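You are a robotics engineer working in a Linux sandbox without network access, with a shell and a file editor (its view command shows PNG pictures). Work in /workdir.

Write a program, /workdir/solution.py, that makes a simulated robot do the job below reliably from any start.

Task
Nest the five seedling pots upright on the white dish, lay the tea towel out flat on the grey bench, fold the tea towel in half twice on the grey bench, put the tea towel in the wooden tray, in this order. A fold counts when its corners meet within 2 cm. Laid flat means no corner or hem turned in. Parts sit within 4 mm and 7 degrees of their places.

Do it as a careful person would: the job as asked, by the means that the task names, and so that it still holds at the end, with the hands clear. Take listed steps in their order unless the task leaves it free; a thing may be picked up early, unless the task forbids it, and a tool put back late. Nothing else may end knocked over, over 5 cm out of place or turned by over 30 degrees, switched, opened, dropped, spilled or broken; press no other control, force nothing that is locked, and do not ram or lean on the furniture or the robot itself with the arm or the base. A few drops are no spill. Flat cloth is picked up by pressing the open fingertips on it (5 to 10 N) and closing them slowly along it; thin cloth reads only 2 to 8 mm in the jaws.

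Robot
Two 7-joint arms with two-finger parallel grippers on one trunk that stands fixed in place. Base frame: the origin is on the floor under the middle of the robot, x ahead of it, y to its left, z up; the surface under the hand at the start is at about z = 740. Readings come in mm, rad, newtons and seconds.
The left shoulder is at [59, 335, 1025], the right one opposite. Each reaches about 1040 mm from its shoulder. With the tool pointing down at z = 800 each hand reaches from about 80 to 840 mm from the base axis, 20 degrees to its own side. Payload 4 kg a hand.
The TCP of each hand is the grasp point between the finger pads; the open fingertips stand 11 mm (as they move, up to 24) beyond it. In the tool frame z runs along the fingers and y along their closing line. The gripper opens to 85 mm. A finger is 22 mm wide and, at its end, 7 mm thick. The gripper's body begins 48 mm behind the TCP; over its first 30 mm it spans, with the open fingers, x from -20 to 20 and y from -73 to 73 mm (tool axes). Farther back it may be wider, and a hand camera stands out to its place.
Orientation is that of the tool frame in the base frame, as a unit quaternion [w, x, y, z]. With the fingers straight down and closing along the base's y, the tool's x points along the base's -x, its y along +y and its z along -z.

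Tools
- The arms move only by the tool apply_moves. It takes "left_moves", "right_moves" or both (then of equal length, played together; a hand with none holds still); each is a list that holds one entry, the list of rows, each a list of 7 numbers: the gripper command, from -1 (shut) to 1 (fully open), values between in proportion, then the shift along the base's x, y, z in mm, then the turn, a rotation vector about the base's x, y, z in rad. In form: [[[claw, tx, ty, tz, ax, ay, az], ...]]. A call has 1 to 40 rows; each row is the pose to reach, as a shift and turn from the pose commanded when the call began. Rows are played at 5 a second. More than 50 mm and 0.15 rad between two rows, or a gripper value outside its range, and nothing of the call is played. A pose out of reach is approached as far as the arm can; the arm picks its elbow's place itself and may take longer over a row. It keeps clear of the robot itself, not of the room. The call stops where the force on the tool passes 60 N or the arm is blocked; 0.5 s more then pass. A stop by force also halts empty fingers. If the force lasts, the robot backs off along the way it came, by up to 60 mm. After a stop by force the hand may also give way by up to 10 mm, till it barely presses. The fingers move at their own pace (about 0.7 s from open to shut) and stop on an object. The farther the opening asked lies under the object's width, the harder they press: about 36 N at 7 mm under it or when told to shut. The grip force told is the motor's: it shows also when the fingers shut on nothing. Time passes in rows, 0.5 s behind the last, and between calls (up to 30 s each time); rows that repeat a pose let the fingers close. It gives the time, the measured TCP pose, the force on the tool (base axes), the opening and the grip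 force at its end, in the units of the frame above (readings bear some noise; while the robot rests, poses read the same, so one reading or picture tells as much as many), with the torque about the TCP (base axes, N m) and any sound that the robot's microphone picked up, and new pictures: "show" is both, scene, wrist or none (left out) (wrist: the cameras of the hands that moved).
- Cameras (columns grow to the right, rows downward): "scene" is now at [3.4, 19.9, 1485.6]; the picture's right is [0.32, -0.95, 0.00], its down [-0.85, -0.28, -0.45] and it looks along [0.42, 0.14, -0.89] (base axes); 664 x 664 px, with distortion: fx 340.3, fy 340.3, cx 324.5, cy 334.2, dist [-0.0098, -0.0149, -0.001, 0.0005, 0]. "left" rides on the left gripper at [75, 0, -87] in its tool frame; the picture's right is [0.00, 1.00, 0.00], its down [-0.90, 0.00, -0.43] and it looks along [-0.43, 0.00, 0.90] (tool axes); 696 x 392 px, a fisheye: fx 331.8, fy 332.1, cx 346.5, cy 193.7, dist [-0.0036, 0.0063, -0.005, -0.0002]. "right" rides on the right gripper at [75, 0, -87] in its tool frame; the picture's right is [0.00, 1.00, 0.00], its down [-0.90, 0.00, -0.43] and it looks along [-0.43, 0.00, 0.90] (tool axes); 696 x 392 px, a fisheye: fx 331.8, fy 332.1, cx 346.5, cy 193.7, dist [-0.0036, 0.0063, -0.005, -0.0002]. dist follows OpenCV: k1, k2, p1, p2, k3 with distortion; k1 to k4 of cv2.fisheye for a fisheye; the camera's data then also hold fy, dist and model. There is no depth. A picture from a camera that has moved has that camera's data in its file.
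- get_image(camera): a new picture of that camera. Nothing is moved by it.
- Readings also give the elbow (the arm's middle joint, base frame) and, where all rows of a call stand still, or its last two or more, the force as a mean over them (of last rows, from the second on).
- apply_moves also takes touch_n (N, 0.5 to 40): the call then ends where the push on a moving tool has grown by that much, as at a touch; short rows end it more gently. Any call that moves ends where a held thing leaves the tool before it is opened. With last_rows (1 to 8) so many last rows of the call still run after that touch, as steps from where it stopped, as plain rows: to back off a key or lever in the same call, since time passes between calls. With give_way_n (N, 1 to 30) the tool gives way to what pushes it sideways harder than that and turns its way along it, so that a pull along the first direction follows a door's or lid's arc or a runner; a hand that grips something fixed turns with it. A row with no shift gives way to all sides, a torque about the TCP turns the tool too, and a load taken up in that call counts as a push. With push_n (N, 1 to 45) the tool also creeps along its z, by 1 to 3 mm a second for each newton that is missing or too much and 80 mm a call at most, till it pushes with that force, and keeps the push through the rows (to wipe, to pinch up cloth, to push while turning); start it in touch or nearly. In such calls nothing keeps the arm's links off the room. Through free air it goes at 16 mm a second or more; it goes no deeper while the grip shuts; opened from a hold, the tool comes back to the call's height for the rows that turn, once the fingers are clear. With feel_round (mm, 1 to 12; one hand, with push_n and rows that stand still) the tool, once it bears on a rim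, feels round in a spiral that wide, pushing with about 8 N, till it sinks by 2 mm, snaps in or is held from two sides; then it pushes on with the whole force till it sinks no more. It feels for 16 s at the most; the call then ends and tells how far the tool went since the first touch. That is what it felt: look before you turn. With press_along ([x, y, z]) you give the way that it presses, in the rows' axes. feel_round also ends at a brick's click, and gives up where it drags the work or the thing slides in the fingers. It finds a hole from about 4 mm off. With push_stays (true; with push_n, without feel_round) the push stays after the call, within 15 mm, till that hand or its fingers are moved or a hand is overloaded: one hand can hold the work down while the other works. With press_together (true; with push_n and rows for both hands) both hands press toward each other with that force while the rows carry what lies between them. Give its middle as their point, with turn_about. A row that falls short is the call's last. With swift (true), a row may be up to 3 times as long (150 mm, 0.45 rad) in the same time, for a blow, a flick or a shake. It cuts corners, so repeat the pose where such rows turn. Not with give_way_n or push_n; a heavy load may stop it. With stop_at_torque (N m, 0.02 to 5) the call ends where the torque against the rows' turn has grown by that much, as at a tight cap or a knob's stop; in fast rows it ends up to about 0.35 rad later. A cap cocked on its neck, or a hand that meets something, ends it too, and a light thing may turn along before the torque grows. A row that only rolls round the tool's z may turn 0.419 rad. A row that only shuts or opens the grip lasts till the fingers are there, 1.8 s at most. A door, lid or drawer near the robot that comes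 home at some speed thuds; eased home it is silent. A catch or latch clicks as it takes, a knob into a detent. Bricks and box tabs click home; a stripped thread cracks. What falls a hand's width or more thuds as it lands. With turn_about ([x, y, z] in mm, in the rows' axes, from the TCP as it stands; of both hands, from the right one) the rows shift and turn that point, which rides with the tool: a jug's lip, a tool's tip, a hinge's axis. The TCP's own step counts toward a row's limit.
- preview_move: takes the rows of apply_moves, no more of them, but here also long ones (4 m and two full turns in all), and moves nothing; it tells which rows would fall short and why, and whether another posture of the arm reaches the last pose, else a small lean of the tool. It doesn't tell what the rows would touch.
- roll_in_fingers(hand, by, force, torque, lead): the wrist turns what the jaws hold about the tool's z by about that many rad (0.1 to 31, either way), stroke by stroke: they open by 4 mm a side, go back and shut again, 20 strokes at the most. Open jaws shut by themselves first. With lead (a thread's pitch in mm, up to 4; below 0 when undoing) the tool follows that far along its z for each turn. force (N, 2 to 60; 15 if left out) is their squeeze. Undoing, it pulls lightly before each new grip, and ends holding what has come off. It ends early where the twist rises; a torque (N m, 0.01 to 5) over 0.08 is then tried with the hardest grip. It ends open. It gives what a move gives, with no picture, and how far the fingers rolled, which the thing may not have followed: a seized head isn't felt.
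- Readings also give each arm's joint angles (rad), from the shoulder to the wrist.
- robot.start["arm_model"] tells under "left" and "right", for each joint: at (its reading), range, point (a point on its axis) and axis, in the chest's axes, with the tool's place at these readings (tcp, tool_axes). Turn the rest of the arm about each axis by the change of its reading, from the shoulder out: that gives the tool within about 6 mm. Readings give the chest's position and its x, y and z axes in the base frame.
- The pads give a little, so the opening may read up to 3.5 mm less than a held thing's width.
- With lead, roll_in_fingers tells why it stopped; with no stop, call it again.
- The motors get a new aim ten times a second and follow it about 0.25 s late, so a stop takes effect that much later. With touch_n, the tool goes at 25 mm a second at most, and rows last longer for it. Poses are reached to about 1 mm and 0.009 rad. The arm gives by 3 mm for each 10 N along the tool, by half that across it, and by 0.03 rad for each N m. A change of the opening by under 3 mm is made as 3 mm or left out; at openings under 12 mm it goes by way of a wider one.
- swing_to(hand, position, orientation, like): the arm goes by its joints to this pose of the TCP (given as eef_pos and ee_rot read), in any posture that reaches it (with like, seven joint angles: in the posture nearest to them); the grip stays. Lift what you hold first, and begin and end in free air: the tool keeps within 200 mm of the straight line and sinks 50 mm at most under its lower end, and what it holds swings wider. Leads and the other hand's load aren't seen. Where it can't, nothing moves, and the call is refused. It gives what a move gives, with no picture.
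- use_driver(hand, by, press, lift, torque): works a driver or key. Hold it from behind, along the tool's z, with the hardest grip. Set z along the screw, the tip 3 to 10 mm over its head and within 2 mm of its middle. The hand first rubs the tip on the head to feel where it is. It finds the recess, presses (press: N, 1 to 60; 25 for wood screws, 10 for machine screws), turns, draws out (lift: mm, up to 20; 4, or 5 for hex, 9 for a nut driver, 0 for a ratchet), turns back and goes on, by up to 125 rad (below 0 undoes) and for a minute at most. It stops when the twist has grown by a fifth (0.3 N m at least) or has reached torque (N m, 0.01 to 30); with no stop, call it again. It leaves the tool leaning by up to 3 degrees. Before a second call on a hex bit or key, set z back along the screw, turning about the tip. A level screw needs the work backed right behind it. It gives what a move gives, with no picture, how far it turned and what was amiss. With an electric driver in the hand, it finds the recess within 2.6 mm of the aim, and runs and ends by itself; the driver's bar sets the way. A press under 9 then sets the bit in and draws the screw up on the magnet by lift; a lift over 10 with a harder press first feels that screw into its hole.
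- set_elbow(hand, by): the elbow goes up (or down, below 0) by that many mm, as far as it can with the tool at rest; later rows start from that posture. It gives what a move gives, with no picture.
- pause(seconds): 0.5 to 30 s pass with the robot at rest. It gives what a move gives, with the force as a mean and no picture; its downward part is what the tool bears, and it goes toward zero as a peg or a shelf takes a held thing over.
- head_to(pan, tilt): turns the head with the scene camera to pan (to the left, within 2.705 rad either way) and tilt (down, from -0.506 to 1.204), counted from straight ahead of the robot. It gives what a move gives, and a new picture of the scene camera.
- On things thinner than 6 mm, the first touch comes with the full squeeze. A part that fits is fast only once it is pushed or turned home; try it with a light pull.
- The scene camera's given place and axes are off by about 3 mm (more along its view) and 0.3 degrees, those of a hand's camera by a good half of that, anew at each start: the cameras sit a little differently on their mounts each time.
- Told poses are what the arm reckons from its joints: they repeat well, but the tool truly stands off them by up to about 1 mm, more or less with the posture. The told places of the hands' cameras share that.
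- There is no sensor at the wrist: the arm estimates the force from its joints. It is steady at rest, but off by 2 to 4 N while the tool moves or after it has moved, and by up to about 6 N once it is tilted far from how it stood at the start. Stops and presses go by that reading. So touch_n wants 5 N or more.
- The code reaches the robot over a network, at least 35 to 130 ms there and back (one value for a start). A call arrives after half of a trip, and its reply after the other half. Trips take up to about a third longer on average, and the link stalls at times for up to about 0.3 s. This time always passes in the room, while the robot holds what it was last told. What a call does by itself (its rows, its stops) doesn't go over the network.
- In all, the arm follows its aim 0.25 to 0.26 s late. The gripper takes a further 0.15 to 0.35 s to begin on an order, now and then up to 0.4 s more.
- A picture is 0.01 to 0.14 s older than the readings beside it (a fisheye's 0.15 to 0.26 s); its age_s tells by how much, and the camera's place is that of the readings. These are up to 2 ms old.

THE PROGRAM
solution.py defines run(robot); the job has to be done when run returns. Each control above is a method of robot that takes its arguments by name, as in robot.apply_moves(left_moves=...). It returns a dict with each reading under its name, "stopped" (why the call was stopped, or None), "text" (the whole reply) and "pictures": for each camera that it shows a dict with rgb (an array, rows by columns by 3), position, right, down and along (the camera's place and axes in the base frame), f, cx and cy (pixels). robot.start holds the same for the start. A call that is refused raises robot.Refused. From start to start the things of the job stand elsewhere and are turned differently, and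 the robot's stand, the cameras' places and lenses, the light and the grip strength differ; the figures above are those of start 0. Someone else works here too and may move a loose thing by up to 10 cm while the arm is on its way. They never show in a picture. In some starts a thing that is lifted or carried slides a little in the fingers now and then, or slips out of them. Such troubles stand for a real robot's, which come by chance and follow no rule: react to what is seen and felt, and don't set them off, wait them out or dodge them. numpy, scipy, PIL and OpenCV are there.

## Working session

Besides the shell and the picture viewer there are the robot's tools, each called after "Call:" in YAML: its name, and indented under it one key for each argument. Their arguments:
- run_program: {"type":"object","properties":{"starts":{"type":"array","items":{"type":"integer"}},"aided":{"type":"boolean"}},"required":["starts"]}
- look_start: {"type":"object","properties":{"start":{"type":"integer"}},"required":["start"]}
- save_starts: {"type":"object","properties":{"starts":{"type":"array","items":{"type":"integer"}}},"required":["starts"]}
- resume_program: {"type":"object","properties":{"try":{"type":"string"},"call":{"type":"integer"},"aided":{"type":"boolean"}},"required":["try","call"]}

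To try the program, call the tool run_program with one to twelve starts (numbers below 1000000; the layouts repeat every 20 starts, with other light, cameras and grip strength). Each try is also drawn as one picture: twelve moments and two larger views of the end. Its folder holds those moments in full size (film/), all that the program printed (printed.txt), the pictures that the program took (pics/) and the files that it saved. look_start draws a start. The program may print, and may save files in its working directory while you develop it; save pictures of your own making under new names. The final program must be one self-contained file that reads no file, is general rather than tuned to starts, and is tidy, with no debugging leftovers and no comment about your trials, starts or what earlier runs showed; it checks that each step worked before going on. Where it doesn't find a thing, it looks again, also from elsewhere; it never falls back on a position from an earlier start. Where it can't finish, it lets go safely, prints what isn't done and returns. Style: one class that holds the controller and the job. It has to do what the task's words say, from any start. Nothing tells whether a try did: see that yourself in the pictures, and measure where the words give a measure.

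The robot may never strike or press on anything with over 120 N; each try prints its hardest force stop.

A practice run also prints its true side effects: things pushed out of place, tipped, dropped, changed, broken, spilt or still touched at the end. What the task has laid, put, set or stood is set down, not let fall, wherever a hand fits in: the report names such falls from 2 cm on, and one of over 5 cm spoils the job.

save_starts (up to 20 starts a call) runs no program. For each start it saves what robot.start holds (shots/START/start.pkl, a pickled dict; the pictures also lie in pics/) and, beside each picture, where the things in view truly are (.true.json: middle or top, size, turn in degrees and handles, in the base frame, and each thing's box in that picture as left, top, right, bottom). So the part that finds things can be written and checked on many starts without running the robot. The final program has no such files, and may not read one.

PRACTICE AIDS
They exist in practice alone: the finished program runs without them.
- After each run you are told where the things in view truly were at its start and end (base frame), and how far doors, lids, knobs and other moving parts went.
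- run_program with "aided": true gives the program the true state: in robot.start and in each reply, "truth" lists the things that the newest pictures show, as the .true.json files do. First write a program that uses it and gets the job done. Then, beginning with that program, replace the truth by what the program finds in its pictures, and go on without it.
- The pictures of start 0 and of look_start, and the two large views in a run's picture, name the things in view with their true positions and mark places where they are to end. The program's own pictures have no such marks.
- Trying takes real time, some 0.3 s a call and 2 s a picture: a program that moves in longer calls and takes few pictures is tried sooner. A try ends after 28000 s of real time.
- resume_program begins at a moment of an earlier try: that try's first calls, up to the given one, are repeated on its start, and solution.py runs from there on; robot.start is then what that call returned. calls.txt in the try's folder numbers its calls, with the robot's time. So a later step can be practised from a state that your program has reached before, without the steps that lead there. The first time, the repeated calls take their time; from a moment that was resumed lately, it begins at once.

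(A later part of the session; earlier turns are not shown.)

```bash
cd /workdir; sed -n 1,480p dev/main.py
```

```text
"""Nest the seedling pots on the dish, lay the tea towel flat, fold it twice and put it in the tray.

Places and directions in a plane are complex numbers, x + iy in the base frame. A hand's pose is the
place and height of its shut fingertips, the bearing of its camera, its lean and its opening.
"""
from contextlib import suppress

import cv2
import numpy as np
from scipy import ndimage, optimize
from scipy.spatial.transform import Rotation

HANDS = ("left", "right")
OTHER = {"left": "right", "right": "left"}
SIDE = {"left": 1, "right": -1}
INWARD = {"left": -np.pi / 2, "right": np.pi / 2}
SHOULDER = {"left": 59 + 335j, "right": 59 - 335j}
SHOULDER_Z = 1025.0
TIP = 24.0
WRIST = 334.0
BENCH = 740.0
FOOT = 540 + 0j

POT_RADIUS, POT_HEIGHT, POT_PITCH, POTS = 29.0, 56.0, 18.0, 5
POT_PARTS = (((8.5, 29.0), (-8.5, 29.0)), ((-8.5, 24.5), (-47.5, 17.0)))
LYING_TILT, LYING_COLLAR = 1.26, 30.0
DISH_RADIUS, DISH_HEIGHT, DISH_FLOOR = 37.0, 12.0, 4.0
LENGTH, WIDTH = 492.0, 340.0
STRIPES, PERIOD, BAND = 10, 49.2, 13.0
PEAK = 2.18
HEM = {False: BAND / 2, True: PERIOD - BAND / 2}


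class Trouble(Exception):
    """A step did not work."""


def pose(at=np.nan, z=np.nan, yaw=np.nan, lean=np.nan, gap=np.nan):
    """A way point; what is left out stays as it is."""
    return np.array([at, z, yaw, lean, gap], complex)


def heading(angle):
    return np.exp(1j * angle)


def unit(vector):
    return vector / max(abs(vector), 1e-9)


def tilt(lean):
    return Rotation.from_rotvec([lean.imag, -lean.real, 0])


def tool_frame(way):
    """The TCP and the rotation of a pose."""
    turn = tilt(way[3]) * Rotation.from_euler("xz", [np.pi, way[2].real])
    return np.array([way[0].real, way[0].imag, way[1].real]) - turn.apply([0, 0, TIP]), turn


def level(z):
    """The map from places to points of a level plane."""
    return lambda at: np.stack([at.real, at.imag, np.full(np.shape(at), float(z))], -1)


def upright(foot, along):
    """The map from (length + i height) to points of an upright plane."""
    return lambda at: np.stack([foot.real + along.real * at.real, foot.imag + along.imag * at.real, at.imag], -1)


def grid(u0, u1, v0, v1, step):
    return np.arange(u0, u1 + 0.01, step)[:, None] + 1j * np.arange(v0, v1 + 0.01, step)


def project(pic, points):
    rel = points - pic["position"]
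    x, y, z = rel @ pic["right"], rel @ pic["down"], rel @ pic["along"]
    k = pic["dist"]
    if pic["model"] == "fisheye":
        r = np.hypot(x, y) + 1e-9
        t = np.arctan2(r, z)
        scale = t * np.polyval([k[3], k[2], k[1], k[0], 1], t * t) / r
        u, v = x * scale, y * scale
    else:
        a, b = x / np.maximum(z, 1e-3), y / np.maximum(z, 1e-3)
        r2 = np.minimum(a * a + b * b, 2.5)
        scale = np.polyval([k[4], k[1], k[0], 1], r2)
        u = a * scale + 2 * k[2] * a * b + k[3] * (r2 + 2 * a * a)
        v = b * scale + k[2] * (r2 + 2 * b * b) + 2 * k[3] * a * b
    return np.clip(pic["f"] * u + pic["cx"], -9, 9999), np.clip(pic["fy"] * v + pic["cy"], -9, 9999)


def sample(pic, layer, points):
    """A layer of the picture at a 2-D array of points; NaN where they are out of view."""
    u, v = project(pic, points)
    return cv2.remap(pic[layer], u.astype(np.float32), v.astype(np.float32), cv2.INTER_LINEAR, borderValue=np.nan)


def with_layers(pic):
    """Adds colour layers that are measured against the bench, so light and colour cast drop out."""
    pic = dict(pic, colour=cv2.GaussianBlur(np.asarray(pic["rgb"], np.float32), (0, 0), 0.6) + 4)
    seen = sample(pic, "colour", level(BENCH)(grid(220, 900, -400, 750, 12))).reshape(-1, 3)
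    seen = seen[np.all(seen > 0, axis=1)]
    if len(seen) < 50:
        seen = pic["colour"].reshape(-1, 3)
    white = np.median(seen[seen.min(1) >= np.median(seen.min(1))], 0)
    red, green, blue = np.moveaxis(pic["colour"] / white, 2, 0).astype(np.float32)
    dark = np.maximum(red, blue) < 0.22
    pic["light"] = np.log((red + green + blue) / 3)
    pic["red"] = np.log(red / green)
    pic["yellow"] = np.log(green / blue)
    pic["blue"] = np.where(dark, np.nan, np.clip((1 - red / blue) / 0.55, 0, 1)).astype(np.float32)
    return pic


def descend(cost, start, step):
    simplex = start + np.vstack([np.zeros(len(start)), step * np.eye(len(start))])
    return optimize.minimize(cost, start, method="Nelder-Mead", options=dict(initial_simplex=simplex, xatol=0.2))


def camera_place(pic):
    return complex(*pic["position"][:2])


def fit_rim(pic, layer, guess, z, radius, spread):
    """Fits a circle to where a layer falls off, on the side away from the camera.

    Gives its centre, the height at which it has the known radius, and the share of it that fits.
    """
    centre, size = guess, radius
    for reach in (8, 4):
        rays = unit(centre - camera_place(pic)) * heading(np.linspace(-spread, spread, 60))
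        steps = size + np.arange(-reach, reach, 0.25)
        values = sample(pic, layer, level(z)(centre + rays[:, None] * steps))
        if layer == "red":
            values = np.minimum(values, 0.55)
        fall = -ndimage.gaussian_filter1d(np.nan_to_num(values, nan=9), 3, axis=1, order=1)
        edge = centre + rays * steps[fall.argmax(1)]
        fit = optimize.least_squares(lambda p: abs(edge - p[0] - 1j * p[1]) - p[2],
                                     [centre.real, centre.imag, size], loss="cauchy", f_scale=0.5)
        centre, size = complex(*fit.x[:2]), fit.x[2]
    scale = radius / size
    good = (abs(fit.fun) < 1.0) & (fall.max(1) > 0.003)
    return (camera_place(pic) + (centre - camera_place(pic)) * scale,
            pic["position"][2] + (z - pic["position"][2]) * scale, good.mean())


def ring(inner, outer, step):
    half = step * np.ceil(outer / step)
    r = abs(grid(-half, half, -half, half, step))
    mask = ((r >= inner) & (r <= outer)).astype(np.float32)
    return mask / mask.sum()


def find_pots(pic, z):
    """Places of the pot rims that show at a height."""
    cells = grid(170, 900, -450, 900, 2.0)
    clay = (sample(pic, "red", level(z)(cells)) > 0.45).astype(np.float32)
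    inside = cv2.filter2D(clay, -1, ring(0, POT_RADIUS - 2, 2.0))
    score = inside - 0.6 * cv2.filter2D(clay, -1, ring(POT_RADIUS + 1, POT_RADIUS + 7, 2.0))
    pots = []
    while score.max() > 0.55:
        pots.append(cells.flat[score.argmax()])
        score[abs(cells - pots[-1]) < 1.8 * POT_RADIUS] = 0
    return pots


def fit_lying_pot(pic, guess):
    """The middle of a lying pot's collar, the bearing of its mouth, and the share of its outline that fits."""
    clay, circle = pic["red"] > 0.25, heading(np.arange(20) * np.pi / 10)
    parts = [np.vstack([level(z)(radius * circle) for z, radius in part]) for part in POT_PARTS]

    def misfit(p):
        drawn = np.zeros(clay.shape, np.uint8)
        for part in parts:
            points = tilt(-LYING_TILT * heading(p[2] / 30)).apply(part) + [p[0], p[1], BENCH + LYING_COLLAR]
            cv2.fillConvexPoly(drawn, cv2.convexHull(np.c_[project(pic, points)].round().astype(np.int32)), 1)
        return -clay[drawn > 0].sum() / max(drawn.sum(), 1)

    starts = [np.array([at.real, at.imag, 30 * angle]) for angle in np.arange(8) * np.pi / 4
              for at in [guess + 12 * heading(angle)]]
    fit = min((descend(misfit, start, 8) for start in starts), key=lambda fit: fit.fun)
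    return complex(*fit.x[:2]), fit.x[2] / 30, -fit.fun


def find_edge(pic, around):
    """How far ahead the bench begins."""
    cells = around.imag * 1j + grid(130, 260, -150, 150, 1.0)
    light = np.nan_to_num(sample(pic, "light", level(BENCH)(cells)))
    return np.median(cells.real[ndimage.gaussian_filter1d(light, 2, axis=0, order=1).argmax(0), 0])


def find_tray(pic):
    """The tray's middle, its long axis, its length and its width, or None."""
    cells = grid(190, 900, -550, 750, 2.0)
    red, yellow = (sample(pic, layer, level(BENCH + 28)(cells)) for layer in ("red", "yellow"))
    wood = ndimage.binary_opening((red > 0.17) & (red < 0.5) & (yellow > 0.3) & (yellow < 1.0), np.ones((4, 4)))
    labels, _ = ndimage.label(wood)
    for k in np.argsort(-np.bincount(labels.ravel())[1:])[:3]:
        spots = cells[labels == k + 1]
        centre, size, angle = cv2.minAreaRect(np.c_[spots.real, spots.imag].astype(np.float32))
        if 200 < min(size) < 275 and 280 < max(size) < 350:
            axis = heading(np.radians(angle)) * (1 if size[0] > size[1] else 1j)
            return complex(*centre), axis * np.sign(axis.real), max(size), min(size)
    return None


def find_dish(pic, around, reach):
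    """The best match for a colourless disc that is lighter than its surround all the way round."""
    cells = around + grid(-reach - 45, reach + 45, -reach - 45, reach + 45, 1.5)
    points = level(BENCH + DISH_HEIGHT)(cells)
    light = sample(pic, "light", points)
    plain = (abs(sample(pic, "red", points)) < 0.15) & (light > -0.8)
    light = cv2.GaussianBlur(np.where(plain, light, np.nan), (0, 0), 0.8)
    steps = []
    for ray in heading(np.arange(24) * np.pi / 12):
        inner, outer = (ray * r / 1.5 for r in (DISH_RADIUS - 3, DISH_RADIUS + 3))
        steps.append(np.roll(light, (-round(inner.real), -round(inner.imag)), (0, 1))
                     - np.roll(light, (-round(outer.real), -round(outer.imag)), (0, 1)))
    score = np.clip(np.nan_to_num(steps), -0.1, 0.06).mean(0) / 0.06
    score[cv2.filter2D(plain.astype(np.float32), -1, ring(0, DISH_RADIUS - 4, 1.5)) < 0.9] = 0
    score[abs(cells - around) > reach] = 0
    return cells.flat[score.argmax()], score.max()


def stripe_depth(at, count, width):
    """How far inside the stripes a place is; the first stripe runs from 0 to i * width."""
    nearest = np.clip(np.round(at.real / PERIOD), 0, count - 1) * PERIOD
    return np.minimum(BAND / 2 - abs(at.real - nearest), abs(width) / 2 - abs(at.imag - width / 2))


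def find_stripes(pic, plane, count, width, window, guess, reach, angles):
    """Fits the part of the stripe pattern inside a window.

    Gives the end of the first stripe, the direction across the stripes, and how well they fit (0 to 1).
    """
    step = 3.0
    cells = grid(*window, step)
    middle = cells.mean()
    pattern = np.clip(stripe_depth(cells, count, width) / 2, -1, 1).astype(np.float32)
    reach = step * round(reach / step)
    wide = grid(window[0] - reach, window[1] + reach, window[2] - reach, window[3] + reach, step)
    best = (-np.inf,)
    for angle in angles:
        blue = np.nan_to_num(sample(pic, "blue", plane(guess + heading(angle) * (wide - middle))))
        _, score, _, (j, i) = cv2.minMaxLoc(cv2.matchTemplate(blue, pattern, cv2.TM_CCORR))
        if score > best[0]:
            best = score, guess + heading(angle) * (wide[i, j] - cells[0, 0]), angle
    cells = grid(*window, 1.5)
    depth = stripe_depth(cells, count, width)
    pattern = np.clip(depth / 2, -1, 1)
    arm = abs(cells[0, 0] - middle)

    def seen(p):
        return np.nan_to_num(sample(pic, "blue", plane(complex(p[0], p[1]) + heading(p[2] / arm) * (cells - middle))))

    fit = descend(lambda p: -(seen(p) * pattern).mean(), np.array([best[1].real, best[1].imag, best[2] * arm]), 3)
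    blue = seen(fit.x) > 0.5
    quality = blue[depth > 2.5].mean() - blue[depth < -3].sum() / (depth > 0).sum()
    axis = heading(fit.x[2] / arm)
    return complex(*fit.x[:2]) - axis * middle, axis, quality


def hem_step(pic, end, axis, span):
    """How clearly a white hem's edge shows beyond the last stripe, over a span along that stripe."""
    points = level(BENCH + 2)(end + axis * grid(-58, -26, *sorted(span), 1.0))
    cloth = sample(pic, "light", points) + 2 * sample(pic, "red", points) + 2 * sample(pic, "yellow", points)
    profile = ndimage.uniform_filter1d(cloth.mean(1), 4)
    steps = profile[7:] - profile[:-7]
    return steps[7:18].max() - max(np.median(steps), 0) if abs(steps).max() < 0.6 else 0.0


def find_corner(pic, guess, side, bearings, reach):
    """A corner of the towel: its place, its long edge's direction, whether its hem is white and its tip lies out."""
    window = (-51, 60, *sorted((-30 * side, 70 * side)))
    end, axis, quality = find_stripes(pic, level(BENCH + 2), 2, side * WIDTH, window, guess, reach, bearings)
    if quality < 0.6:
        raise Trouble("a corner of the towel does not show")
    white = bool(hem_step(pic, end, axis, (8 * side, 66 * side)) > 0.025)
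    tip = level(BENCH + 2)(end + axis * grid(-3, 3, *sorted((4 * side, 14 * side)), 1.0))
    out = hem_step(pic, end, axis, (4 * side, 18 * side)) > 0.015 if white else sample(pic, "blue", tip).mean() > 0.5
    return end - axis * HEM[white], axis, white, bool(out)


def hanging_outline(before, after, plane, cells):
    """For each column of an upright plane, how far down the cloth has come between two pictures."""
    points = plane(cells)
    old, new = (np.sqrt(np.exp(sample(pic, "light", points))) * 2 for pic in (before, after))
    plain = [(sample(pic, "red", points) < 0.2) & (sample(pic, "yellow", points) < 0.35) for pic in (before, after)]
    blue = sample(after, "blue", points) > 0.5
    change = new - old * np.nanmedian(new / old)
    sharp, busy = (np.nan_to_num(ndimage.gaussian_gradient_magnitude(layer, 1.2)) for layer in (change, old))
    sharp = (sharp > max(0.008, 3.5 * np.median(sharp)) + 0.2 * busy) & ndimage.binary_erosion(plain[1], iterations=4)
    cloth = ndimage.binary_opening(sharp | plain[1] & (abs(change) > 0.2) | blue, np.ones((2, 2)))
    labels, _ = ndimage.label(ndimage.binary_dilation(cloth, iterations=2))
    joined = np.bincount(labels.ravel(), (blue | cloth & (cells.imag > cells.imag.max() - 45)).ravel()) > 30
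    return np.where(joined[labels] & cloth, cells.imag + 3, np.inf).min(1)


def lowest_tip(outlines, heights, eye, plane, cells):
    """The lowest tip of a cloth that was seen at three heights, or None; a nearer tip seems to sink faster."""
    across, last = cells.real[:, 0], outlines[-1]
    tips = []
    for k in np.flatnonzero((last == ndimage.minimum_filter1d(last, 31)) & (last < last.min() + 40)):
        column = across[(abs(across - across[k]) < 15) & (last < last[k] + 3)].mean()
        seen = np.array([outline[abs(across - column) < 9].min() for outline in outlines])
        if np.isfinite(seen).all() and abs(seen[0] + seen[2] - 2 * seen[1]) < 7:
            depth = (heights[0] - heights[2]) / max(seen[0] - seen[2], 1)
            if 0.45 < depth < 1.6:
                tips.append(eye + depth * (plane(np.array(column + 1j * seen[2])) - eye))
    return min(tips, key=lambda tip: tip[2], default=None)


class Job:
    def __init__(self, robot):
        self.robot = robot
        self.now = robot.start
        self.yaw = {hand: np.pi for hand in HANDS}
        self.gap = {hand: 85.0 for hand in HANDS}
        self.nested = 0
        self.skew = 0

    # Moving and looking

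    def state(self, hand):
        w, x, y, z = self.now[hand + "_ee_rot"]
        turn = Rotation.from_quat([x, y, z, w])
        axis = turn.apply([0, 0, 1])
        tip = np.array(self.now[hand + "_eef_pos"]) + TIP * axis
        lean = unit(complex(*axis[:2])) * np.arccos(np.clip(-axis[2], -1, 1))
        side = complex(*(tilt(lean).inv() * turn).apply([1, 0, 0])[:2])
        self.yaw[hand] += np.angle(side / heading(self.yaw[hand]))
        return pose(complex(*tip[:2]), tip[2], self.yaw[hand], lean, self.gap[hand])

    def place(self, hand):
        return self.state(hand)[0]

    def height(self, hand):
        return self.state(hand)[1].real

    def opening(self, hand):
        return self.now[hand + "_finger_gap"]

    def move(self, ways, step=44.0, hold=0, **options):
        """Takes the hands together through their way points; False where the robot stopped early."""
        goals, legs = {hand: self.state(hand) for hand in ways}, []
        for k in range(max(map(len, ways.values()))):
            points = {hand: way[min(k, len(way) - 1)] for hand, way in ways.items()}
            goals = {hand: np.where(np.isnan(points[hand]), goals[hand], points[hand]) for hand in ways}
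            legs.append(goals)
        while legs:
            rows = [{hand: self.state(hand) for hand in ways}]
            while legs and len(rows) <= 34:
                here, there = rows[-1], legs[0]
                change = [abs(there[hand] - here[hand]) for hand in ways]
                count = int(np.ceil(max(max(np.hypot(c[0], c[1]) / step, (c[2] + c[3]) / 0.14, 1) for c in change)))
                fits = min(count, 35 - len(rows))
                rows += [{hand: here[hand] + (there[hand] - here[hand]) * (k + 1) / count for hand in ways}
                         for k in range(fits)]
                if fits == count:
                    legs.pop(0)
            if not self.play(rows + ([] if legs else rows[-1:] * hold), options):
                return False
            if legs and self.miss(rows[-1]) > 40:
                raise Trouble("a pose is out of reach")
        if not options and self.miss(goals) > 25:
            raise Trouble("a pose is out of reach")
        return True

    def play(self, rows, options):
        moves = {}
        for hand in rows[0]:
            start, facing = tool_frame(rows[0][hand])
            lines = []
            for row in rows[1:]:
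                tcp, turn = tool_frame(row[hand])
                claw = np.clip(row[hand][4].real / 42.5 - 1, -1, 1)
                lines.append([float(x) for x in (claw, *(tcp - start), *(turn * facing.inv()).as_rotvec())])
            moves[hand + "_moves"] = [lines]
        try:
            self.now = self.robot.apply_moves(**moves, **options)
        except self.robot.Refused as refusal:
            raise Trouble(f"a move was refused: {refusal}") from refusal
        for hand, last in rows[-1].items():
            self.gap[hand] = last[4].real
            self.yaw[hand] = (self.yaw[hand] + last[2].real) / 2
        return not self.now["stopped"]

    def miss(self, goals):
        return max(np.hypot(*abs(self.state(hand) - goal)[:2]) for hand, goal in goals.items())

    def go(self, hand, *way, **options):
        return self.move({hand: way}, **options)

    def travel(self, ways, **options):
        """A move that nothing should stop."""
        if not self.move(ways, **options):
            raise Trouble(self.now["stopped"])

    def look(self, camera):
        return with_layers(self.robot.get_image(camera=camera)["pictures"][camera])

    def lean_for(self, hand, at, z, toward, lean=0):
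        """Adds to a lean the least in one direction with which a hand reaches a place."""
        for angle in sorted(np.arange(-10, 20) * 0.05, key=abs):
            total = lean + angle * toward
            wrist = at - WRIST * np.sin(abs(total)) * unit(total) - SHOULDER[hand]
            if 262 < np.hypot(abs(wrist), z + WRIST * np.cos(abs(total)) - SHOULDER_Z) < 700:
                return total
        raise Trouble("a place is out of reach")

    def over(self, hand, at, z, yaw, gap=np.nan, lean=0):
        """A pose whose closing line stays level, leaning as far as the reach needs."""
        return pose(at, z, yaw, self.lean_for(hand, at, z, heading(yaw), lean), gap)

    def reaching(self, hand, at, z, yaw, lean):
        """A pose that leans further, in line with the arm, where the reach needs it."""
        return pose(at, z, yaw, self.lean_for(hand, at, z, unit(at - SHOULDER[hand]), lean))

    def rise(self, hand, z):
        return pose(z=max(z, self.height(hand)))

    def twisted(self, hand):
        joints = self.now[hand + "_joint angles"]
        return joints[1] < -0.15 or abs(joints[2]) > 1.1

    def unwind(self, hand):
        """Turns a nearly upright upper arm back about its own axis; the hand stays where it is."""
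        joints = self.now[hand + "_joint angles"]
        if abs(joints[2]) > 0.4:
            like = [float(np.angle(heading(joints[0] - joints[2]))), abs(joints[1]), 0.0, *joints[3:]]
            with suppress(self.robot.Refused):
                self.now = self.robot.swing_to(hand=hand, position=self.now[hand + "_eef_pos"],
                                               orientation=self.now[hand + "_ee_rot"], like=like)

    def park(self, *hands):
        for hand in filter(self.twisted, hands):
            self.go(hand, self.rise(hand, 930), pose(370 + 440j * SIDE[hand], 1040, -1.2 * SIDE[hand], 0, 85))
            self.unwind(hand)
        self.travel({hand: [self.rise(hand, 930), pose(450 + 560j * SIDE[hand], 1000, -1.2 * SIDE[hand], 0, 85)]
                     for hand in hands})

    def locate_tray(self):
        for pan, nod in ((0.1, 1.0), (-0.25, 1.1), (0.4, 0.9)):
            self.now = self.robot.head_to(pan=pan, tilt=nod)
            self.tray = find_tray(self.look("scene"))
            if self.tray:
                return
        for at in (450 - 250j, 450 + 0j):
            self.travel({"right": [self.over("right", at, 1080, INWARD["right"], 85)]}, hold=1)
            self.tray = find_tray(self.look("right"))
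            self.park("right")
            if self.tray:
                return
        raise Trouble("the tray does not show")

    # The pots

    def stack_top(self, count):
        return BENCH + DISH_FLOOR + POT_HEIGHT + POT_PITCH * (count - 1)

    def rim(self, pic, layer, guess, z, radius, spread):
        """Fits a rim in a picture of the left hand, allowing for how its camera sits."""
        centre, z, share = fit_rim(pic, layer, guess, z, radius, spread)
        return centre - self.skew * heading(self.yaw["left"]), z, share

    def overview(self, around):
        self.travel({"left": [self.rise("left", 900), self.over("left", around - 20j, 1050, -np.pi / 2, 85)]}, hold=1)
        return self.look("left")

    def locate_dish(self):
        """Finds the dish from two opposite sides, which also shows how far off the camera sits."""
        self.now = self.robot.head_to(pan=0.25, tilt=1.0)
        pots = find_pots(self.look("scene"), BENCH + POT_HEIGHT)
        around = np.mean(pots) if pots else 450 + 450j
        for shift in (80, 100 - 120j, 100 + 120j, -60):
            pic = self.overview(around + shift)
            self.dish, score = find_dish(pic, around, 300)
            if score > 0.7:
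                break
```

```bash
cd /workdir; sed -n 480,960p dev/main.py
```

```text
                break
        else:
            raise Trouble("the dish does not show")
        self.edge = find_edge(pic, camera_place(pic))
        self.skew, seen = 0, []
        for yaw in (-np.pi / 2, np.pi / 2):
            self.travel({"left": [pose(self.dish - 50 * heading(yaw), 850, yaw, 0)]}, hold=2)
            pic = self.look("left")
            self.dish, _ = find_dish(pic, self.dish, 110)
            seen.append(self.rim(pic, "light", self.dish, BENCH + DISH_HEIGHT, DISH_RADIUS, 2.6)[0])
        if abs(seen[1] - seen[0]) < 12:
            self.dish, self.skew = np.mean(seen), (seen[1] - seen[0]) / 2j

    def locate_stack(self, pic):
        """Follows the dish if it has been moved, and counts the pots on it by the height of the top rim."""
        if self.nested:
            top = self.stack_top(self.nested)
            fits = [self.rim(pic, "red", pot, top, POT_RADIUS, 2.2) for pot in find_pots(pic, top) if abs(pot - self.dish) < 110]
            fits = [fit for fit in fits if fit[2] > 0.6 and fit[1] < self.height("left") - 10]
            if not fits:
                raise Trouble("the stack does not show")
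            centre, z, _ = min(fits, key=lambda fit: abs(fit[0] - self.dish) + 3 * abs(fit[1] - top))
            self.nested = int(np.clip(round((z - self.stack_top(0)) / POT_PITCH), 1, POTS))
        else:
            centre, score = find_dish(pic, self.dish, 110)
            if score < 0.6:
                raise Trouble("the dish does not show")
            centre = self.rim(pic, "light", centre, BENCH + DISH_HEIGHT, DISH_RADIUS, 2.6)[0]
        if abs(centre - self.dish) > 6:
            self.dish = centre

    def loose_pots(self, pic):
        pots = [pot for pot in find_pots(pic, BENCH + POT_HEIGHT) if abs(pot - self.dish) > 55]
        return sorted(pots, key=lambda pot: abs(pot - self.dish))

    def nest_pots(self):
        self.locate_dish()
        pots = []
        for attempt in range(4 * POTS):
            try:
                if self.nested == POTS:
                    self.travel({"left": [pose(self.dish - 55 * heading(self.yaw["left"]), self.stack_top(POTS) + 50)]}, hold=1)
                    self.locate_stack(self.look("left"))
                    if self.nested == POTS:
                        return
                if not pots:
                    pots = self.loose_pots(self.overview(self.dish - 70 + 50j + (attempt > 0) * 110 * heading(attempt)))
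                if pots:
                    self.set_pot(self.take_pot(pots.pop(0), pots))
            except Trouble as trouble:
                print("Trying a pot again:", trouble)
                pots = []
        raise Trouble("not all pots could be nested")

    def take_pot(self, pot, others):
        others = np.array([*others, self.dish])

        def room(yaw):
            fingers = pot + heading(yaw) * np.array([11 + 48j, -11 + 48j, 11 - 48j, -11 - 48j])
            return min(abs(fingers[:, None] - others).min(), POT_RADIUS + 22) - abs(yaw)

        yaw = max(np.linspace(-np.pi / 2, np.pi / 2, 13), key=room)
        rim = BENCH + POT_HEIGHT
        clear = max(rim, self.stack_top(self.nested)) + 25
        self.travel({"left": [self.rise("left", clear), self.over("left", pot, clear, yaw, 74), pose(z=rim + 35)]}, hold=1)
        pic = self.look("left")
        near = [seen for seen in find_pots(pic, rim) if abs(seen - pot) < 25]
        if not near:
            raise Trouble("the pot has moved")
        pot, z, share = self.rim(pic, "red", near[0], rim, POT_RADIUS, 1.8)
        if share < 0.6 or abs(z - rim) > 12:
            self.stand_up(pic, near[0], others)
            raise Trouble("the pot was not upright")
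        self.travel({"left": [self.over("left", pot, rim + 8, yaw)]})
        self.go("left", pose(pot, rim - 17), step=5, touch_n=8)
        if self.height("left") < rim - 12:
            self.go("left", pose(gap=52))
        if not self.has_pot():
            self.go("left", pose(gap=74))
            raise Trouble("the pot was missed")
        return yaw

    def stand_up(self, pic, pot, others):
        """Takes a lying pot by its collar with the hand leaning, and tips it upright onto a free spot."""
        collar, mouth, share = fit_lying_pot(pic, pot)
        if share < 0.94:
            return
        clear = self.stack_top(POTS) + 40
        mouth = (mouth + 2.3) % (2 * np.pi) - 2.3

        def grip(at, z, yaw, lean, beyond):
            return pose(at + beyond * np.sin(lean) * heading(yaw), z - beyond * np.cos(lean), yaw, lean * heading(yaw))

        z, lean = BENCH + LYING_COLLAR, -0.4
        self.travel({"left": [pose(z=clear), pose(collar, clear, mouth, 0, 78), grip(collar, z, mouth, lean, -45)]})
        self.go("left", grip(collar, z, mouth, lean, 12), step=5, touch_n=10)
        self.go("left", pose(gap=52))
        if not self.has_pot():
            self.go("left", pose(gap=78))
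            return
        spots = (self.dish + grid(-230, -30, 40, 170, 10.0)).ravel()
        spot = spots[abs(spots[:, None] - others).min(1).argmax()]
        z, yaw = BENCH + POT_HEIGHT - 8.5, -np.pi / 2
        self.travel({"left": [pose(z=clear), grip(spot, clear + 12, yaw, lean, 12),
                              grip(spot, clear, yaw, lean + LYING_TILT, 12), grip(spot, z + 15, yaw, lean + LYING_TILT, 12)]})
        self.go("left", pose(z=self.height("left") - 18), step=3, touch_n=5)
        self.go("left", pose(gap=76))
        self.travel({"left": [grip(spot, z, yaw, lean + LYING_TILT, -50), pose(z=clear)]}, step=25)

    def has_pot(self):
        return 54.5 < self.opening("left") < 62

    def set_pot(self, yaw):
        carry = max(self.stack_top(self.nested), BENCH + POT_HEIGHT) + POT_HEIGHT - 3
        self.travel({"left": [pose(z=carry), pose(self.dish - 55 * heading(yaw), carry, yaw, 0)]}, hold=1)
        self.locate_stack(self.look("left"))
        if not self.has_pot():
            raise Trouble("the pot slipped out")
        seat = self.stack_top(self.nested + 1) - 17
        self.travel({"left": [pose(self.dish, carry, yaw, 0)]})
        self.go("left", pose(self.dish, seat - 4, yaw, 0), step=5, touch_n=5)
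        self.go("left", pose(gap=72))
        self.travel({"left": [pose(z=seat + 45)]})
        self.nested += 1

    # Holding cloth

    def press(self, spots, gap, push=9.0, layers=1):
        """Presses the fingertips on the cloth; spots holds a place, a yaw and a lean for each hand."""
        touch = np.interp(gap, [0, 30, 45, 60, 85], [1.5, 1, -0.5, -3.7, -12]) + BENCH + 2.5 * layers
        self.travel({hand: [self.over(hand, at, touch + z, yaw, gap, lean) for z in (45, 5)]
                     for hand, (at, yaw, lean) in spots.items()})
        self.bear_down(spots, push)

    def bear_down(self, hands, push):
        for _ in range(4):
            self.move({hand: [pose()] for hand in hands}, hold=2, push_n=push)
            if all(self.now[hand + "_contact_force"][2] > push - 3 for hand in hands):
                return

    def shut(self, hands, push, steps=1, shift=0):
        """Closes the pressed fingers in steps, while the hands move on by a shift."""
        shares = np.arange(1, steps + 1) / steps
        self.move({hand: [pose(self.place(hand) + share * shift, gap=self.gap[hand] * (1 - share) * (share < 0.85))
                          for share in shares if share < 0.85 or share == 1] for hand in hands},
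                  hold=3 * (steps > 1), push_n=push)

    def pinch(self, spots, gap, push=9.0, steps=1, **options):
        self.press(spots, gap, push, **options)
        self.shut(spots, push, steps)

    def holds(self, hand):
        return self.opening(hand) > 0.5

    def carry(self, ways, **options):
        self.travel(ways, **options)
        if not all(map(self.holds, ways)):
            raise Trouble("the towel slipped out")

    def pair(self, middle, half, z, lean=0):
        """Poses of both hands side by side, their cameras toward each other."""
        return [self.reaching(hand, middle + 1j * SIDE[hand] * half, z, INWARD[hand], lean) for hand in HANDS]

    def carry_pairs(self, pairs, **options):
        self.carry(dict(zip(HANDS, zip(*pairs))), **options)

    # Laying the towel flat

    def grab_heap(self, hand):
        cells = grid(self.edge, 760, -450, 700, 3.0)
        spots = cells[sample(self.look("scene"), "blue", level(BENCH + 20)(cells)) > 0.5]
        at = spots[abs(spots - spots.mean()).argmin()]
        yaw = INWARD[hand] / 2
        self.travel({hand: [self.over(hand, at, 950, yaw, 60), self.over(hand, at, 830, yaw)]})
        self.go(hand, pose(z=BENCH - 8), step=5, touch_n=5)
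        self.move({hand: [pose(gap=0)]}, push_n=7)
        self.carry({hand: [pose(z=950), pose(z=1150, lean=0.7 * unit(at - SHOULDER[hand]))]}, step=35)

    def hoist(self, holder, at, z):
        high = heading(-1.2 * SIDE[holder])
        self.carry({holder: [pose(at, z, np.angle(high), 1.5 * high)]}, step=35)
        self.unwind(holder)

    def find_tip(self, holder, facing):
        """Lowers the hanging towel in steps before the other hand's camera, till its lowest tip is located."""
        taker = OTHER[holder]
        self.hoist(holder, FOOT, 1610)
        self.travel({taker: [pose(FOOT - 170 * facing, 935, np.angle(facing), 1.58 * facing, 85)]}, hold=8)
        pic = self.look(taker)
        plane, cells = upright(FOOT, 1j * facing), grid(-180, 180, 850, 1050, 1.5)
        outlines, heights = [], []
        for z in range(1570, 1000, -40):
            self.carry({holder: [pose(FOOT, z)]}, step=20, hold=2)
            before, pic = pic, self.look(taker)
            outlines.append(hanging_outline(before, pic, plane, cells))
            heights.append(self.height(holder))
            tip = lowest_tip(outlines[-3:], heights[-3:], pic["position"], plane, cells) if len(heights) > 2 else None
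            if tip is not None and 890 < tip[2] < 1030:
                return complex(*tip[:2]), tip[2]
            if outlines[-1].min() < 865:
                break
        return None

    def take_lowest(self, holder):
        """Hangs the towel from one hand and takes its lowest corner with the other; gives the length between."""
        taker = OTHER[holder]
        for bearing in (1.3, 1.5, 1.2, 1.4):
            facing = heading(-bearing * SIDE[taker])
            tip = self.find_tip(holder, facing)
            if tip is None:
                continue
            at, z = tip[0], tip[1] + 21
            self.travel({taker: [pose(at - 90 * facing, z), pose(at + 22 * facing, z)]}, step=30)
            self.go(taker, pose(gap=0))
            if self.opening(taker) > 1:
                self.go(holder, pose(z=min(self.height(holder) + 110, 1615)), step=5, touch_n=5)
                length = np.hypot(abs(self.place(holder) - self.place(taker)), self.height(holder) - self.height(taker))
                self.carry({holder: [pose(z=self.height(holder) - 15)], taker: [pose()]})
                return length
            self.go(taker, pose(gap=85))
            self.travel({taker: [pose(at - 120 * facing)]})
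        raise Trouble("the towel's lowest corner could not be taken")

    def hand_over(self, holder, length):
        """Brings the lower hand over the upper one, which lets go where the towel falls clear of the bench."""
        taker, side = OTHER[holder], 1j * SIDE[holder]
        low, high = self.height(taker), 1420
        self.carry({holder: [pose(FOOT + 100 * side, low + 0.8 * length), pose(z=high - 0.45 * length)],
                    taker: [pose(FOOT - 60 * side, low + 0.1 * length), pose(z=high)]}, step=35)
        self.go(holder, pose(gap=85))
        self.travel({holder: [pose(FOOT + 200 * side)]})
        if self.twisted(holder):
            self.park(holder)

    def lay_diagonal(self, length):
        """Lays the towel down from two opposite corners, so that the other two stick out; the left hand lets go."""
        half = length / 2 - 12
        y = 1j * (self.dish.imag + 5 - half)

        def both(x, z, left, right):
            return [self.reaching("left", x + y + 1j * half, z, -1.1, -1j * left),
                    self.reaching("right", x + y - 1j * half, z, np.pi / 2, 1j * right)]

        self.carry_pairs([both(540, 1130, 0.2, 0.4)], step=35, hold=2)
        self.carry_pairs([both(590, 1090, 0.2, 0.4), both(460, 1000, 0.2, 0.3), both(350, 900, 0.3, 0.2),
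                          both(260, 800, 0.35, 0)], step=28)
        self.go("left", pose(z=780))
        self.go("left", pose(gap=60))
        self.travel({"left": [pose(self.place("left") + 50j, 850), pose(z=930)]})

    def view_peaks(self):
        """A picture of the two corners that stick out, and where the right one is expected."""
        guess = self.place("right") - 250j * heading(PEAK)
        self.travel({"left": [self.rise("left", 930), self.over("left", guess + 10, 950, PEAK - 1.5 * np.pi, 85)]}, hold=1)
        return self.look("left"), guess

    def uncover(self, pic, guess):
        """Turns the left corner's flap back from where it covers the right one."""
        corner, axis, *_ = find_corner(pic, guess + 240j, -1, -PEAK + np.arange(-8, 9) * 0.1, 130)
        self.pinch({"left": (corner + axis * (40 - 22j), np.angle(1j * axis), 0)}, 54)
        at = self.place("left")
        way = [(at - 40, 830), (at - 120, 825), (280 + 1j * at.imag, 780)]
        self.carry({"left": [self.reaching("left", spot, z, np.angle(1j * axis), 0) for spot, z in way]}, step=25)
        self.go("left", pose(gap=60))

    def pinch_peak(self):
        """The left hand pinches the corner that shares a hem with the right hand's."""
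        for look in range(2):
            pic, guess = self.view_peaks()
            with suppress(Trouble):
                corner, axis, *_ = find_corner(pic, guess, 1, PEAK + np.arange(-8, 9) * 0.1, 130)
                break
            if not look:
                self.uncover(pic, guess)
        else:
            raise Trouble("the towel's second corner does not show")
        self.pinch({"left": (corner + axis * (36 + 16j), np.angle(-axis) - np.pi / 2, 0)}, 54)

    def lane(self):
        centre, axis, length, width = self.tray
        tray = centre.imag + abs(axis.imag) * length / 2 + abs(axis.real) * width / 2
        return 1j * ((tray + self.dish.imag - DISH_RADIUS) / 2 - 5)

    def hang(self):
        """Lifts the towel by two corners of a hem and draws that hem straight; gives half the hands' distance."""
        y = self.lane()
        self.carry({hand: [pose(z=self.height(hand) + 90)] for hand in HANDS}, step=30)
        self.carry_pairs([self.pair(450 + y - 20j, 125, 1030, 0.1), self.pair(540 + y, 125, 1290, 1.0)], step=35)
        wide = self.pair(540 + y, 175, 1290, 1.0)
        self.move({hand: [end] for hand, end in zip(HANDS, wide)}, step=5, touch_n=5)
        return abs(self.place("left") - self.place("right")) / 2 - 5

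    def spread(self):
        """Lays the hanging towel down toward the robot, its free hem trailing."""
        half, y = self.hang(), self.lane()
        self.carry_pairs([self.pair(730 + y, half, 1290, 1.25)], step=22, hold=3)
        way = [(720, 1225, 1.2), (615, 1168, 0.9), (450, 1030, 0.4), (310, 870, 0), (self.edge + 25, 765, 0)]
        self.carry_pairs([self.pair(x + y, half, z, lean) for x, z, lean in way], step=22)
        self.move({hand: [pose(gap=60)] for hand in HANDS})
        self.travel({hand: [pose(self.place(hand) - 10, 790), pose(z=850)] for hand in HANDS}, step=20)
        if any(map(self.twisted, HANDS)):
            self.park(*HANDS)

    def slide(self, starts, middle):
        """Slides the towel under the shut fingertips, till they are side by side about a middle."""
        self.press({hand: (starts[hand], 0, 0) for hand in HANDS}, 0, push=6)
        half = abs(starts["left"] - starts["right"]) / 2 + 1
        goals = {hand: middle + 1j * SIDE[hand] * half for hand in HANDS}
        self.move({hand: [pose(at, lean=self.lean_for(hand, at, BENCH, 1))] for hand, at in goals.items()}, step=10, push_n=6)
        self.travel({hand: [pose(z=800)] for hand in HANDS}, step=20)

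    def view_sides(self, x, z):
        """Pictures of the towel's two long edges, each with the place where that edge is expected."""
        places = {hand: x + self.lane() + 135j * SIDE[hand] for hand in HANDS}
        self.travel({hand: [self.rise(hand, 890), self.over(hand, at, z, INWARD[hand], 85)] for hand, at in places.items()}, hold=1)
        return {hand: (self.look(hand), at) for hand, at in places.items()}

    def smooth(self):
        """Lets the near hem fall open over the bench's edge, then draws the towel back by its far hem."""
        y = self.lane()
        self.slide({hand: self.edge + 145 + y + 105j * SIDE[hand] for hand in HANDS}, self.edge + 25 + y)
        starts = {}
        for hand, (pic, guess) in self.view_sides(self.edge + 310, 900).items():
            corner, axis, *_ = find_corner(pic, guess, SIDE[hand], np.pi + np.arange(-6, 7) * 0.07, 120)
            starts[hand] = corner + axis * (18 + 62j * SIDE[hand])
        self.slide(starts, self.edge + 22 + LENGTH - 18 + y)

    def check_flat(self):
        """Gives the far and near corner of each long edge and whether the far hem is white, or None if not flat."""
        corners, hems, tips = {}, [], []
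        for hand, (pic, middle) in self.view_sides(self.edge + 22 + LENGTH / 2, 960).items():
            far, near = (find_corner(pic, middle + way * 220, way * SIDE[hand], np.angle(-way) + np.arange(-5, 6) * 0.05, 75)
                         for way in (1, -1))
            corners[hand] = np.array([far[0], near[0]])
            hems.append((far[2], near[2]))
            tips += [far[3], near[3]]
        lengths = np.array([abs(far - near) for far, near in corners.values()])
        widths = abs(corners["left"] - corners["right"])
        whole = abs(lengths - LENGTH).max() < 12 and abs(widths - WIDTH).max() < 14
        return (corners, hems[0][0]) if whole and all(tips) and hems[0] == hems[1] and sum(hems[0]) == 1 else None

    def pinch_near_hem(self):
        spots = {}
        for hand, (pic, guess) in self.view_sides(self.edge + 70, 900).items():
            corner, axis, *_ = find_corner(pic, guess, -SIDE[hand], np.arange(-6, 7) * 0.05, 70)
            spots[hand] = corner + axis * (36 - 18j * SIDE[hand]), INWARD[hand] + np.angle(axis), 0
        if abs(spots["left"][0] - spots["right"][0] - 1j * axis * (WIDTH - 36)) > 45:
            raise Trouble("the towel's near hem is out of shape")
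        self.pinch(spots, 54)

    def flatten(self):
        holder = "left"
        self.grab_heap(holder)
        for turn in range(5):
            length = self.take_lowest(holder)
            if turn and length > 558 - 12 * turn or turn == 4:
                break
            self.hand_over(holder, length)
            holder = OTHER[holder]
        self.lay_diagonal(length)
        self.pinch_peak()
        for turn in range(3):
            if turn:
                self.pinch_near_hem()
            self.spread()
            self.smooth()
            flat = self.check_flat()
            if flat:
                return flat
        raise Trouble("the towel does not lie flat")

    # Folding

    def fold_once(self, corners, white):
        """Lifts the towel by the middles of its long edges and lays it down doubled, the crease toward the robot."""
        axis = unit(sum(far - near for far, near in corners.values()))
        middle = np.mean(list(corners.values())) + self.OFF1 * axis
        half = np.mean(abs(corners["left"] - corners["right"])) / 2 - 22
        self.pinch({hand: (middle + 1j * SIDE[hand] * half * axis, INWARD[hand] + np.angle(axis), 0.28j * axis * (hand == "left"))
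                    for hand in HANDS}, 50, steps=self.STEPS1)
        y = 1j * middle.imag
        self.carry({hand: [pose(z=BENCH + 100)] for hand in HANDS}, step=20)
        self.carry_pairs([self.pair(middle.real + y, half, 1010), self.pair(610 + y, half, 1005, 0.2)], step=25, hold=3)
        self.carry_pairs([self.pair(x + y, half, z, lean) for x, z, lean in
                          [(585, 985, 0.15), (485, 930, 0), (325, 770, 0), (300, 750, 0)]], step=20)
        self.move({hand: [pose(gap=40)] for hand in HANDS})
        self.travel({hand: [pose(self.place(hand) - 10, 790), pose(z=850)] for hand in HANDS}, step=25)
        return 300 + LENGTH / 4 - 12 + y, white

    def in_line(self, middle, half, z, axis):
        """Poses of both hands on a crease that points away from the robot, the left hand farther off."""
        return [self.reaching(hand, middle + axis * SIDE[hand] * half, z, np.angle(axis), -0.1 * axis * SIDE[hand])
                for hand in HANDS]

    def line_up(self, middle, half, axis, lean=0):
        """Brings the hands over a line that points away from the robot; gives their spots on it."""
        self.travel({"left": [pose(middle + axis * (half + 20), 850, np.angle(axis), -0.1 * axis)]})
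        self.travel({"right": [pose(middle - axis * (half + 150j), 900, np.angle(axis), 0.1 * axis),
                               pose(middle - axis * half, 850)]} if self.place("right").imag < middle.imag - 150 else {"right": [pose()]})
        return {hand: (middle + axis * SIDE[hand] * half, np.angle(axis), lean - 0.1 * axis * SIDE[hand]) for hand in HANDS}

    def view_fold(self, hand, middle, axis, z, width, white):
        """Fits the top layer of the folded towel; gives its far right corner and the direction to its far hem."""
        self.travel({hand: [self.rise(hand, 900), pose(middle - 20j * axis, 1000, np.angle(-1j * axis), 0, 85)]}, hold=1)
        pic = self.look(hand)
        guess = middle + axis * (LENGTH / 4 - HEM[white] - 62)
        end, back, quality = find_stripes(pic, level(z), 4, -width, (-45, 169, -width - 25, 25), guess, 42,
                                          np.angle(-axis) + np.arange(-6, 7) * 0.03)
        return end - back * HEM[white], -back

    def lay_in_line(self, end, half, axis, length, floor):
        """Lays down what hangs from both hands by so long a flap, drawing it to the left till the hands are at an end."""
        self.carry_pairs([self.in_line(end - 1j * axis * (length + 65), half, floor + length + 55, axis)], step=20, hold=3)
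        way = [(length + 50, length + 30), (0.6 * length + 25, 0.9 * length), (20, 33), (0, 12)]
        self.carry_pairs([self.in_line(end - 1j * axis * back, half, floor + z, axis) for back, z in way], step=16)

    # The whole job

    def let_go(self):
        """Sets down whatever cloth is held and takes the hands clear."""
        self.now = self.robot.pause(seconds=0.5)
        holding = [hand for hand in HANDS if self.gap[hand] < 1 and self.holds(hand) and self.height(hand) > BENCH + 60]
        holder = max(holding, key=self.height, default=None)
        others = sorted(set(HANDS) - {holder}, key=lambda hand: -SIDE[hand] * self.place(hand).imag)
        with suppress(Trouble):
            self.move({hand: [pose(gap=70)] for hand in others})
        for hand in others:
            self.withdraw(hand)
        if holder:
            with suppress(Trouble):
                y, yaw = self.lane(), INWARD[holder] / 2
                self.hoist(holder, FOOT, max(self.height(holder), 1400))
                self.travel({holder: [pose(FOOT + y), self.reaching(holder, 520 + y, 1150, yaw, 0.6 * heading(yaw)),
                                      self.over(holder, 480 + y, 950, yaw), self.over(holder, 400 + y, 785, yaw)]}, step=30)
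            self.withdraw(holder)

    def withdraw(self, hand):
        for _ in range(3):
            with suppress(Trouble):
                self.go(hand, pose(gap=85))
                return self.park(hand)

    def handle_towel(self):
        self.locate_tray()
        for _ in range(8):
            try:
                self.stow(*self.fold_again(*self.fold_once(*self.flatten())))
                return
            except Trouble as trouble:
                print("Starting the towel again:", trouble)
                self.let_go()
        raise Trouble("the towel could not be folded")

    def work(self):
        self.park(*HANDS)
        self.nest_pots()
        self.park("left")
        self.handle_towel()
        self.park(*HANDS)


def run(robot):
    Job(robot).work()
```

```bash
cd /workdir; cat dev/x5.py; cat dev/build.py; ls dev
```

```text
    F2 = [(1, 75, 6, 8), (0, 75, 6, 8), (1, 60, 6, 6), (1, 75, 11, 8), (0, 60, 9, 6), (1, 75, 6, 1)]
    ST = [("edge", 80, 7, 0.04, 1), ("edge", 60, 7, 0.05, 1), ("top", 80, 6, 0, 0), ("edge", 80, 7, 0.04, 0),
          ("edge", 80, 12, 0.02, 1), ("edge", 48, 7, 0.07, 1)]
    ORDER = [0, 2, 3, 4, 8, 9, 10, 11, 12, 13, 14, 15, 17, 19, 1, 5, 6, 7, 16, 18]
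    index = property(lambda s: s.ORDER.index(s.layout))
    OFF1 = property(lambda s: (0, -4, 4)[s.index % 3])
    STEPS1 = property(lambda s: (1, 5)[s.index // 3 % 2])
    restarts = 0

    def corners(self, camera):
        self.look(camera)
        return self.own[:, 0] + 1j * self.own[:, 1]

    def carry_pairs(self, pairs, **k):
        Job.carry_pairs(self, pairs, **k)
        if k.get("hold"):
            self.look("scene")

    def let_go(self):
        log("== let_go", traceback.format_exc().splitlines()[-1])
        self.restarts += 1
        Job.let_go(self)
        if self.restarts >= 3 or self.now["time_s"] > 520:
            raise RuntimeError("enough")

    def fold_again(self, middle, white):
        log("== fold_again")
        self.park("right")
        corner, axis = self.view_fold("left", middle, 1, BENCH + 4, WIDTH, white)
        centre = corner + axis * (-LENGTH / 4 + 3 + 1j * WIDTH / 2)
        half, first = 97, self.own[:, 0] + 1j * self.own[:, 1]
        c0 = first
        for cycle in range(3):
            seq, gap, push, steps = v = self.F2[(self.index + 2 * cycle + self.index // 6 * cycle) % 6]
            at = centre + 1j * (c0 - first).mean().imag
            spots = self.line_up(at, half, axis)
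            for group in (("right",), ("left",)) if seq else (HANDS,):
                self.pinch({hand: spots[hand] for hand in group}, gap, push, steps, layers=2)
            c1 = self.corners("left")
            width = lambda c: np.array([abs(c[0] - c[3]), abs(c[1] - c[2])])[::-1 if white else 1]
            log("EXP2", cycle, v, "gaps", self.opening("left"), self.opening("right"), "width top, bottom", rnd(width(c0)),
                "gather", rnd(width(c0) - width(c1)), "moved", rnd((c1 - c0).imag))
            if cycle < 2:
                self.move({hand: [pose(gap=g) for g in (14, 25, 36, 47, 57, 66, 73, 79, 85)] for hand in HANDS}, push_n=7)
                self.travel({hand: [pose(z=800)] for hand in HANDS})
                c0 = self.corners("left")
        self.carry({hand: [pose(z=BENCH + 70)] for hand in HANDS}, step=15)
        self.carry_pairs([self.in_line(at, half, 930, axis)], step=20)
        self.lay_in_line(centre + 25j * axis, half, axis, 135, BENCH + 2)
        self.move({hand: [pose(gap=40)] for hand in HANDS})
        self.travel({hand: [pose(self.place(hand) + 10j * axis, 790), pose(z=850)] for hand in HANDS}, step=25)
        return centre - 50j * axis, axis, white

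    def stow(self, middle, axis, white):
        log("== stow")
        self.locate_tray()
        for cycle in range(3):
            self.travel({"right": [pose(self.place("right") - 200j)]})
            self.park("right")
            corner, axis = self.view_fold("left", middle, axis, BENCH + 8, WIDTH / 2 - 10, white)
            quad = np.array([t for t in self.truth if t["name"] == "tea towel"][0]["corners"])
            quad = quad[:, 0] + 1j * quad[:, 1]
            a, b = sorted(sorted(quad, key=lambda p: -p.imag)[:2], key=lambda p: p.real)
            seen = corner + axis * (-LENGTH / 4 + 3 + 1j * (WIDTH / 2 - 5))
            crease = seen + 1j * axis * np.clip((((a + b) / 2 - seen) / axis).imag, -25, 25)
            c0 = self.own[:, 0] + 1j * self.own[:, 1]
            mode, gap, push, lean, still = v = self.ST[(self.index + 2 * cycle + self.index // 6 * cycle) % 6]
            half = 92
            at = crease + 1j * axis * (9 - gap / 2 if mode == "edge" else -15 - gap / 2)
            spots = self.line_up(at, half, axis, -1j * axis * lean)
            if mode == "top":
                for hand in ("right", "left"):
                    self.pinch({hand: spots[hand]}, gap, push, 8, layers=4)
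            else:
                self.press(spots, gap, push, layers=2)
                self.look("left")
                self.shut(spots, push, gap // 4 if still else 8, -1j * axis * gap / 2 * still)
            c1 = self.corners("left")
            self.look("right")
            log("EXP4", cycle, v, "crease", rnd(crease), rnd(seen), "gaps", self.opening("left"), self.opening("right"), "moved", rnd((c1 - c0).imag))
            at = (self.place("left") + self.place("right")) / 2
            length = 175 - gap if mode == "edge" else 150 - gap
            self.carry_pairs([self.in_line(at - 12j * axis, half, 790, axis), self.in_line(at - 50j * axis, half, 860, axis),
                              self.in_line(at - 50j * axis, half, 930, axis)], step=18)
            if cycle < 2:
                end, floor = crease - 1j * axis * (170 - length), BENCH + 2
            else:
                centre, axis, *_ = self.tray
                end, floor = centre + 1j * axis * (length - 85), BENCH + 8
            self.lay_in_line(end, half, axis, length, floor)
            self.look("left")
            self.move({hand: [pose(self.place(hand) + 1j * axis * g / 2, gap=g) for g in (14, 24, 34, 44, 54)] for hand in HANDS}, hold=2)
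            self.travel({hand: [pose(self.place(hand) + 10j * axis, 795), pose(z=870)] for hand in HANDS}, step=25)
            log("RES4", cycle, v, "before", rnd(c0 - c0.mean()), "after", rnd((lambda c: c - c.mean())(self.corners("left"))))
        self.travel({"left": [pose(self.place("left") + 200j)]})
        self.park("left")
        self.view_fold("right", centre, axis, BENCH + 14, WIDTH / 2 - 10, white)
import sys,pickle
# build.py extra.py [stage files...]
L={tuple(pickle.load(open(f'/workdir/shots/{s}/start.pkl','rb'))['left_eef_pos'][:2]):s for s in range(20)}
extra=open('/workdir/dev/'+sys.argv[1]).read() if len(sys.argv)>1 else ''
R={}
for f in sys.argv[2:]:
    b=open(f,'rb').read(); R[pickle.loads(b)[2]['key']]=b
w=open('/workdir/dev/wrap.py').read().replace('@LAYOUTS@',repr(L)).replace('@EXTRA@',extra).replace('@RESUME@',repr(R))
w=w.replace('@TRACED@',repr(['fit_lying_pot','find_stripes','find_corner','lowest_tip','hem_step','find_edge','find_tray']))
w=w.replace('@STAGES@',repr(['nest_pots','grab_heap','take_lowest','lay_diagonal','pinch_peak','spread','smooth','check_flat','pinch_near_hem','fold_once','fold_again','stow','let_go']))
src=open('/workdir/dev/main.py').read()+w
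compile(src,'s','exec'); open('/workdir/solution.py','w').write(src)
base.py
build.py
col.py
dry.py
e1.py
e2.py
e3.py
e4.py
e5.py
e6.py
e7.py
e8.py
folds.py
geo.py
joints.py
lanes.py
main.py
main_v1.py
main_v2.py
main_v3.py
meas.py
ortho.py
sheet.py
short.py
space.py
t_diff.py
t_dish.py
t_grad.py
t_held.py
t_hem.py
t_ik.py
t_pots.py
t_self.py
t_tip.py
t_tip2.py
wrap.py
x1.py
x2.py
x3.py
x4.py
x5.py
```

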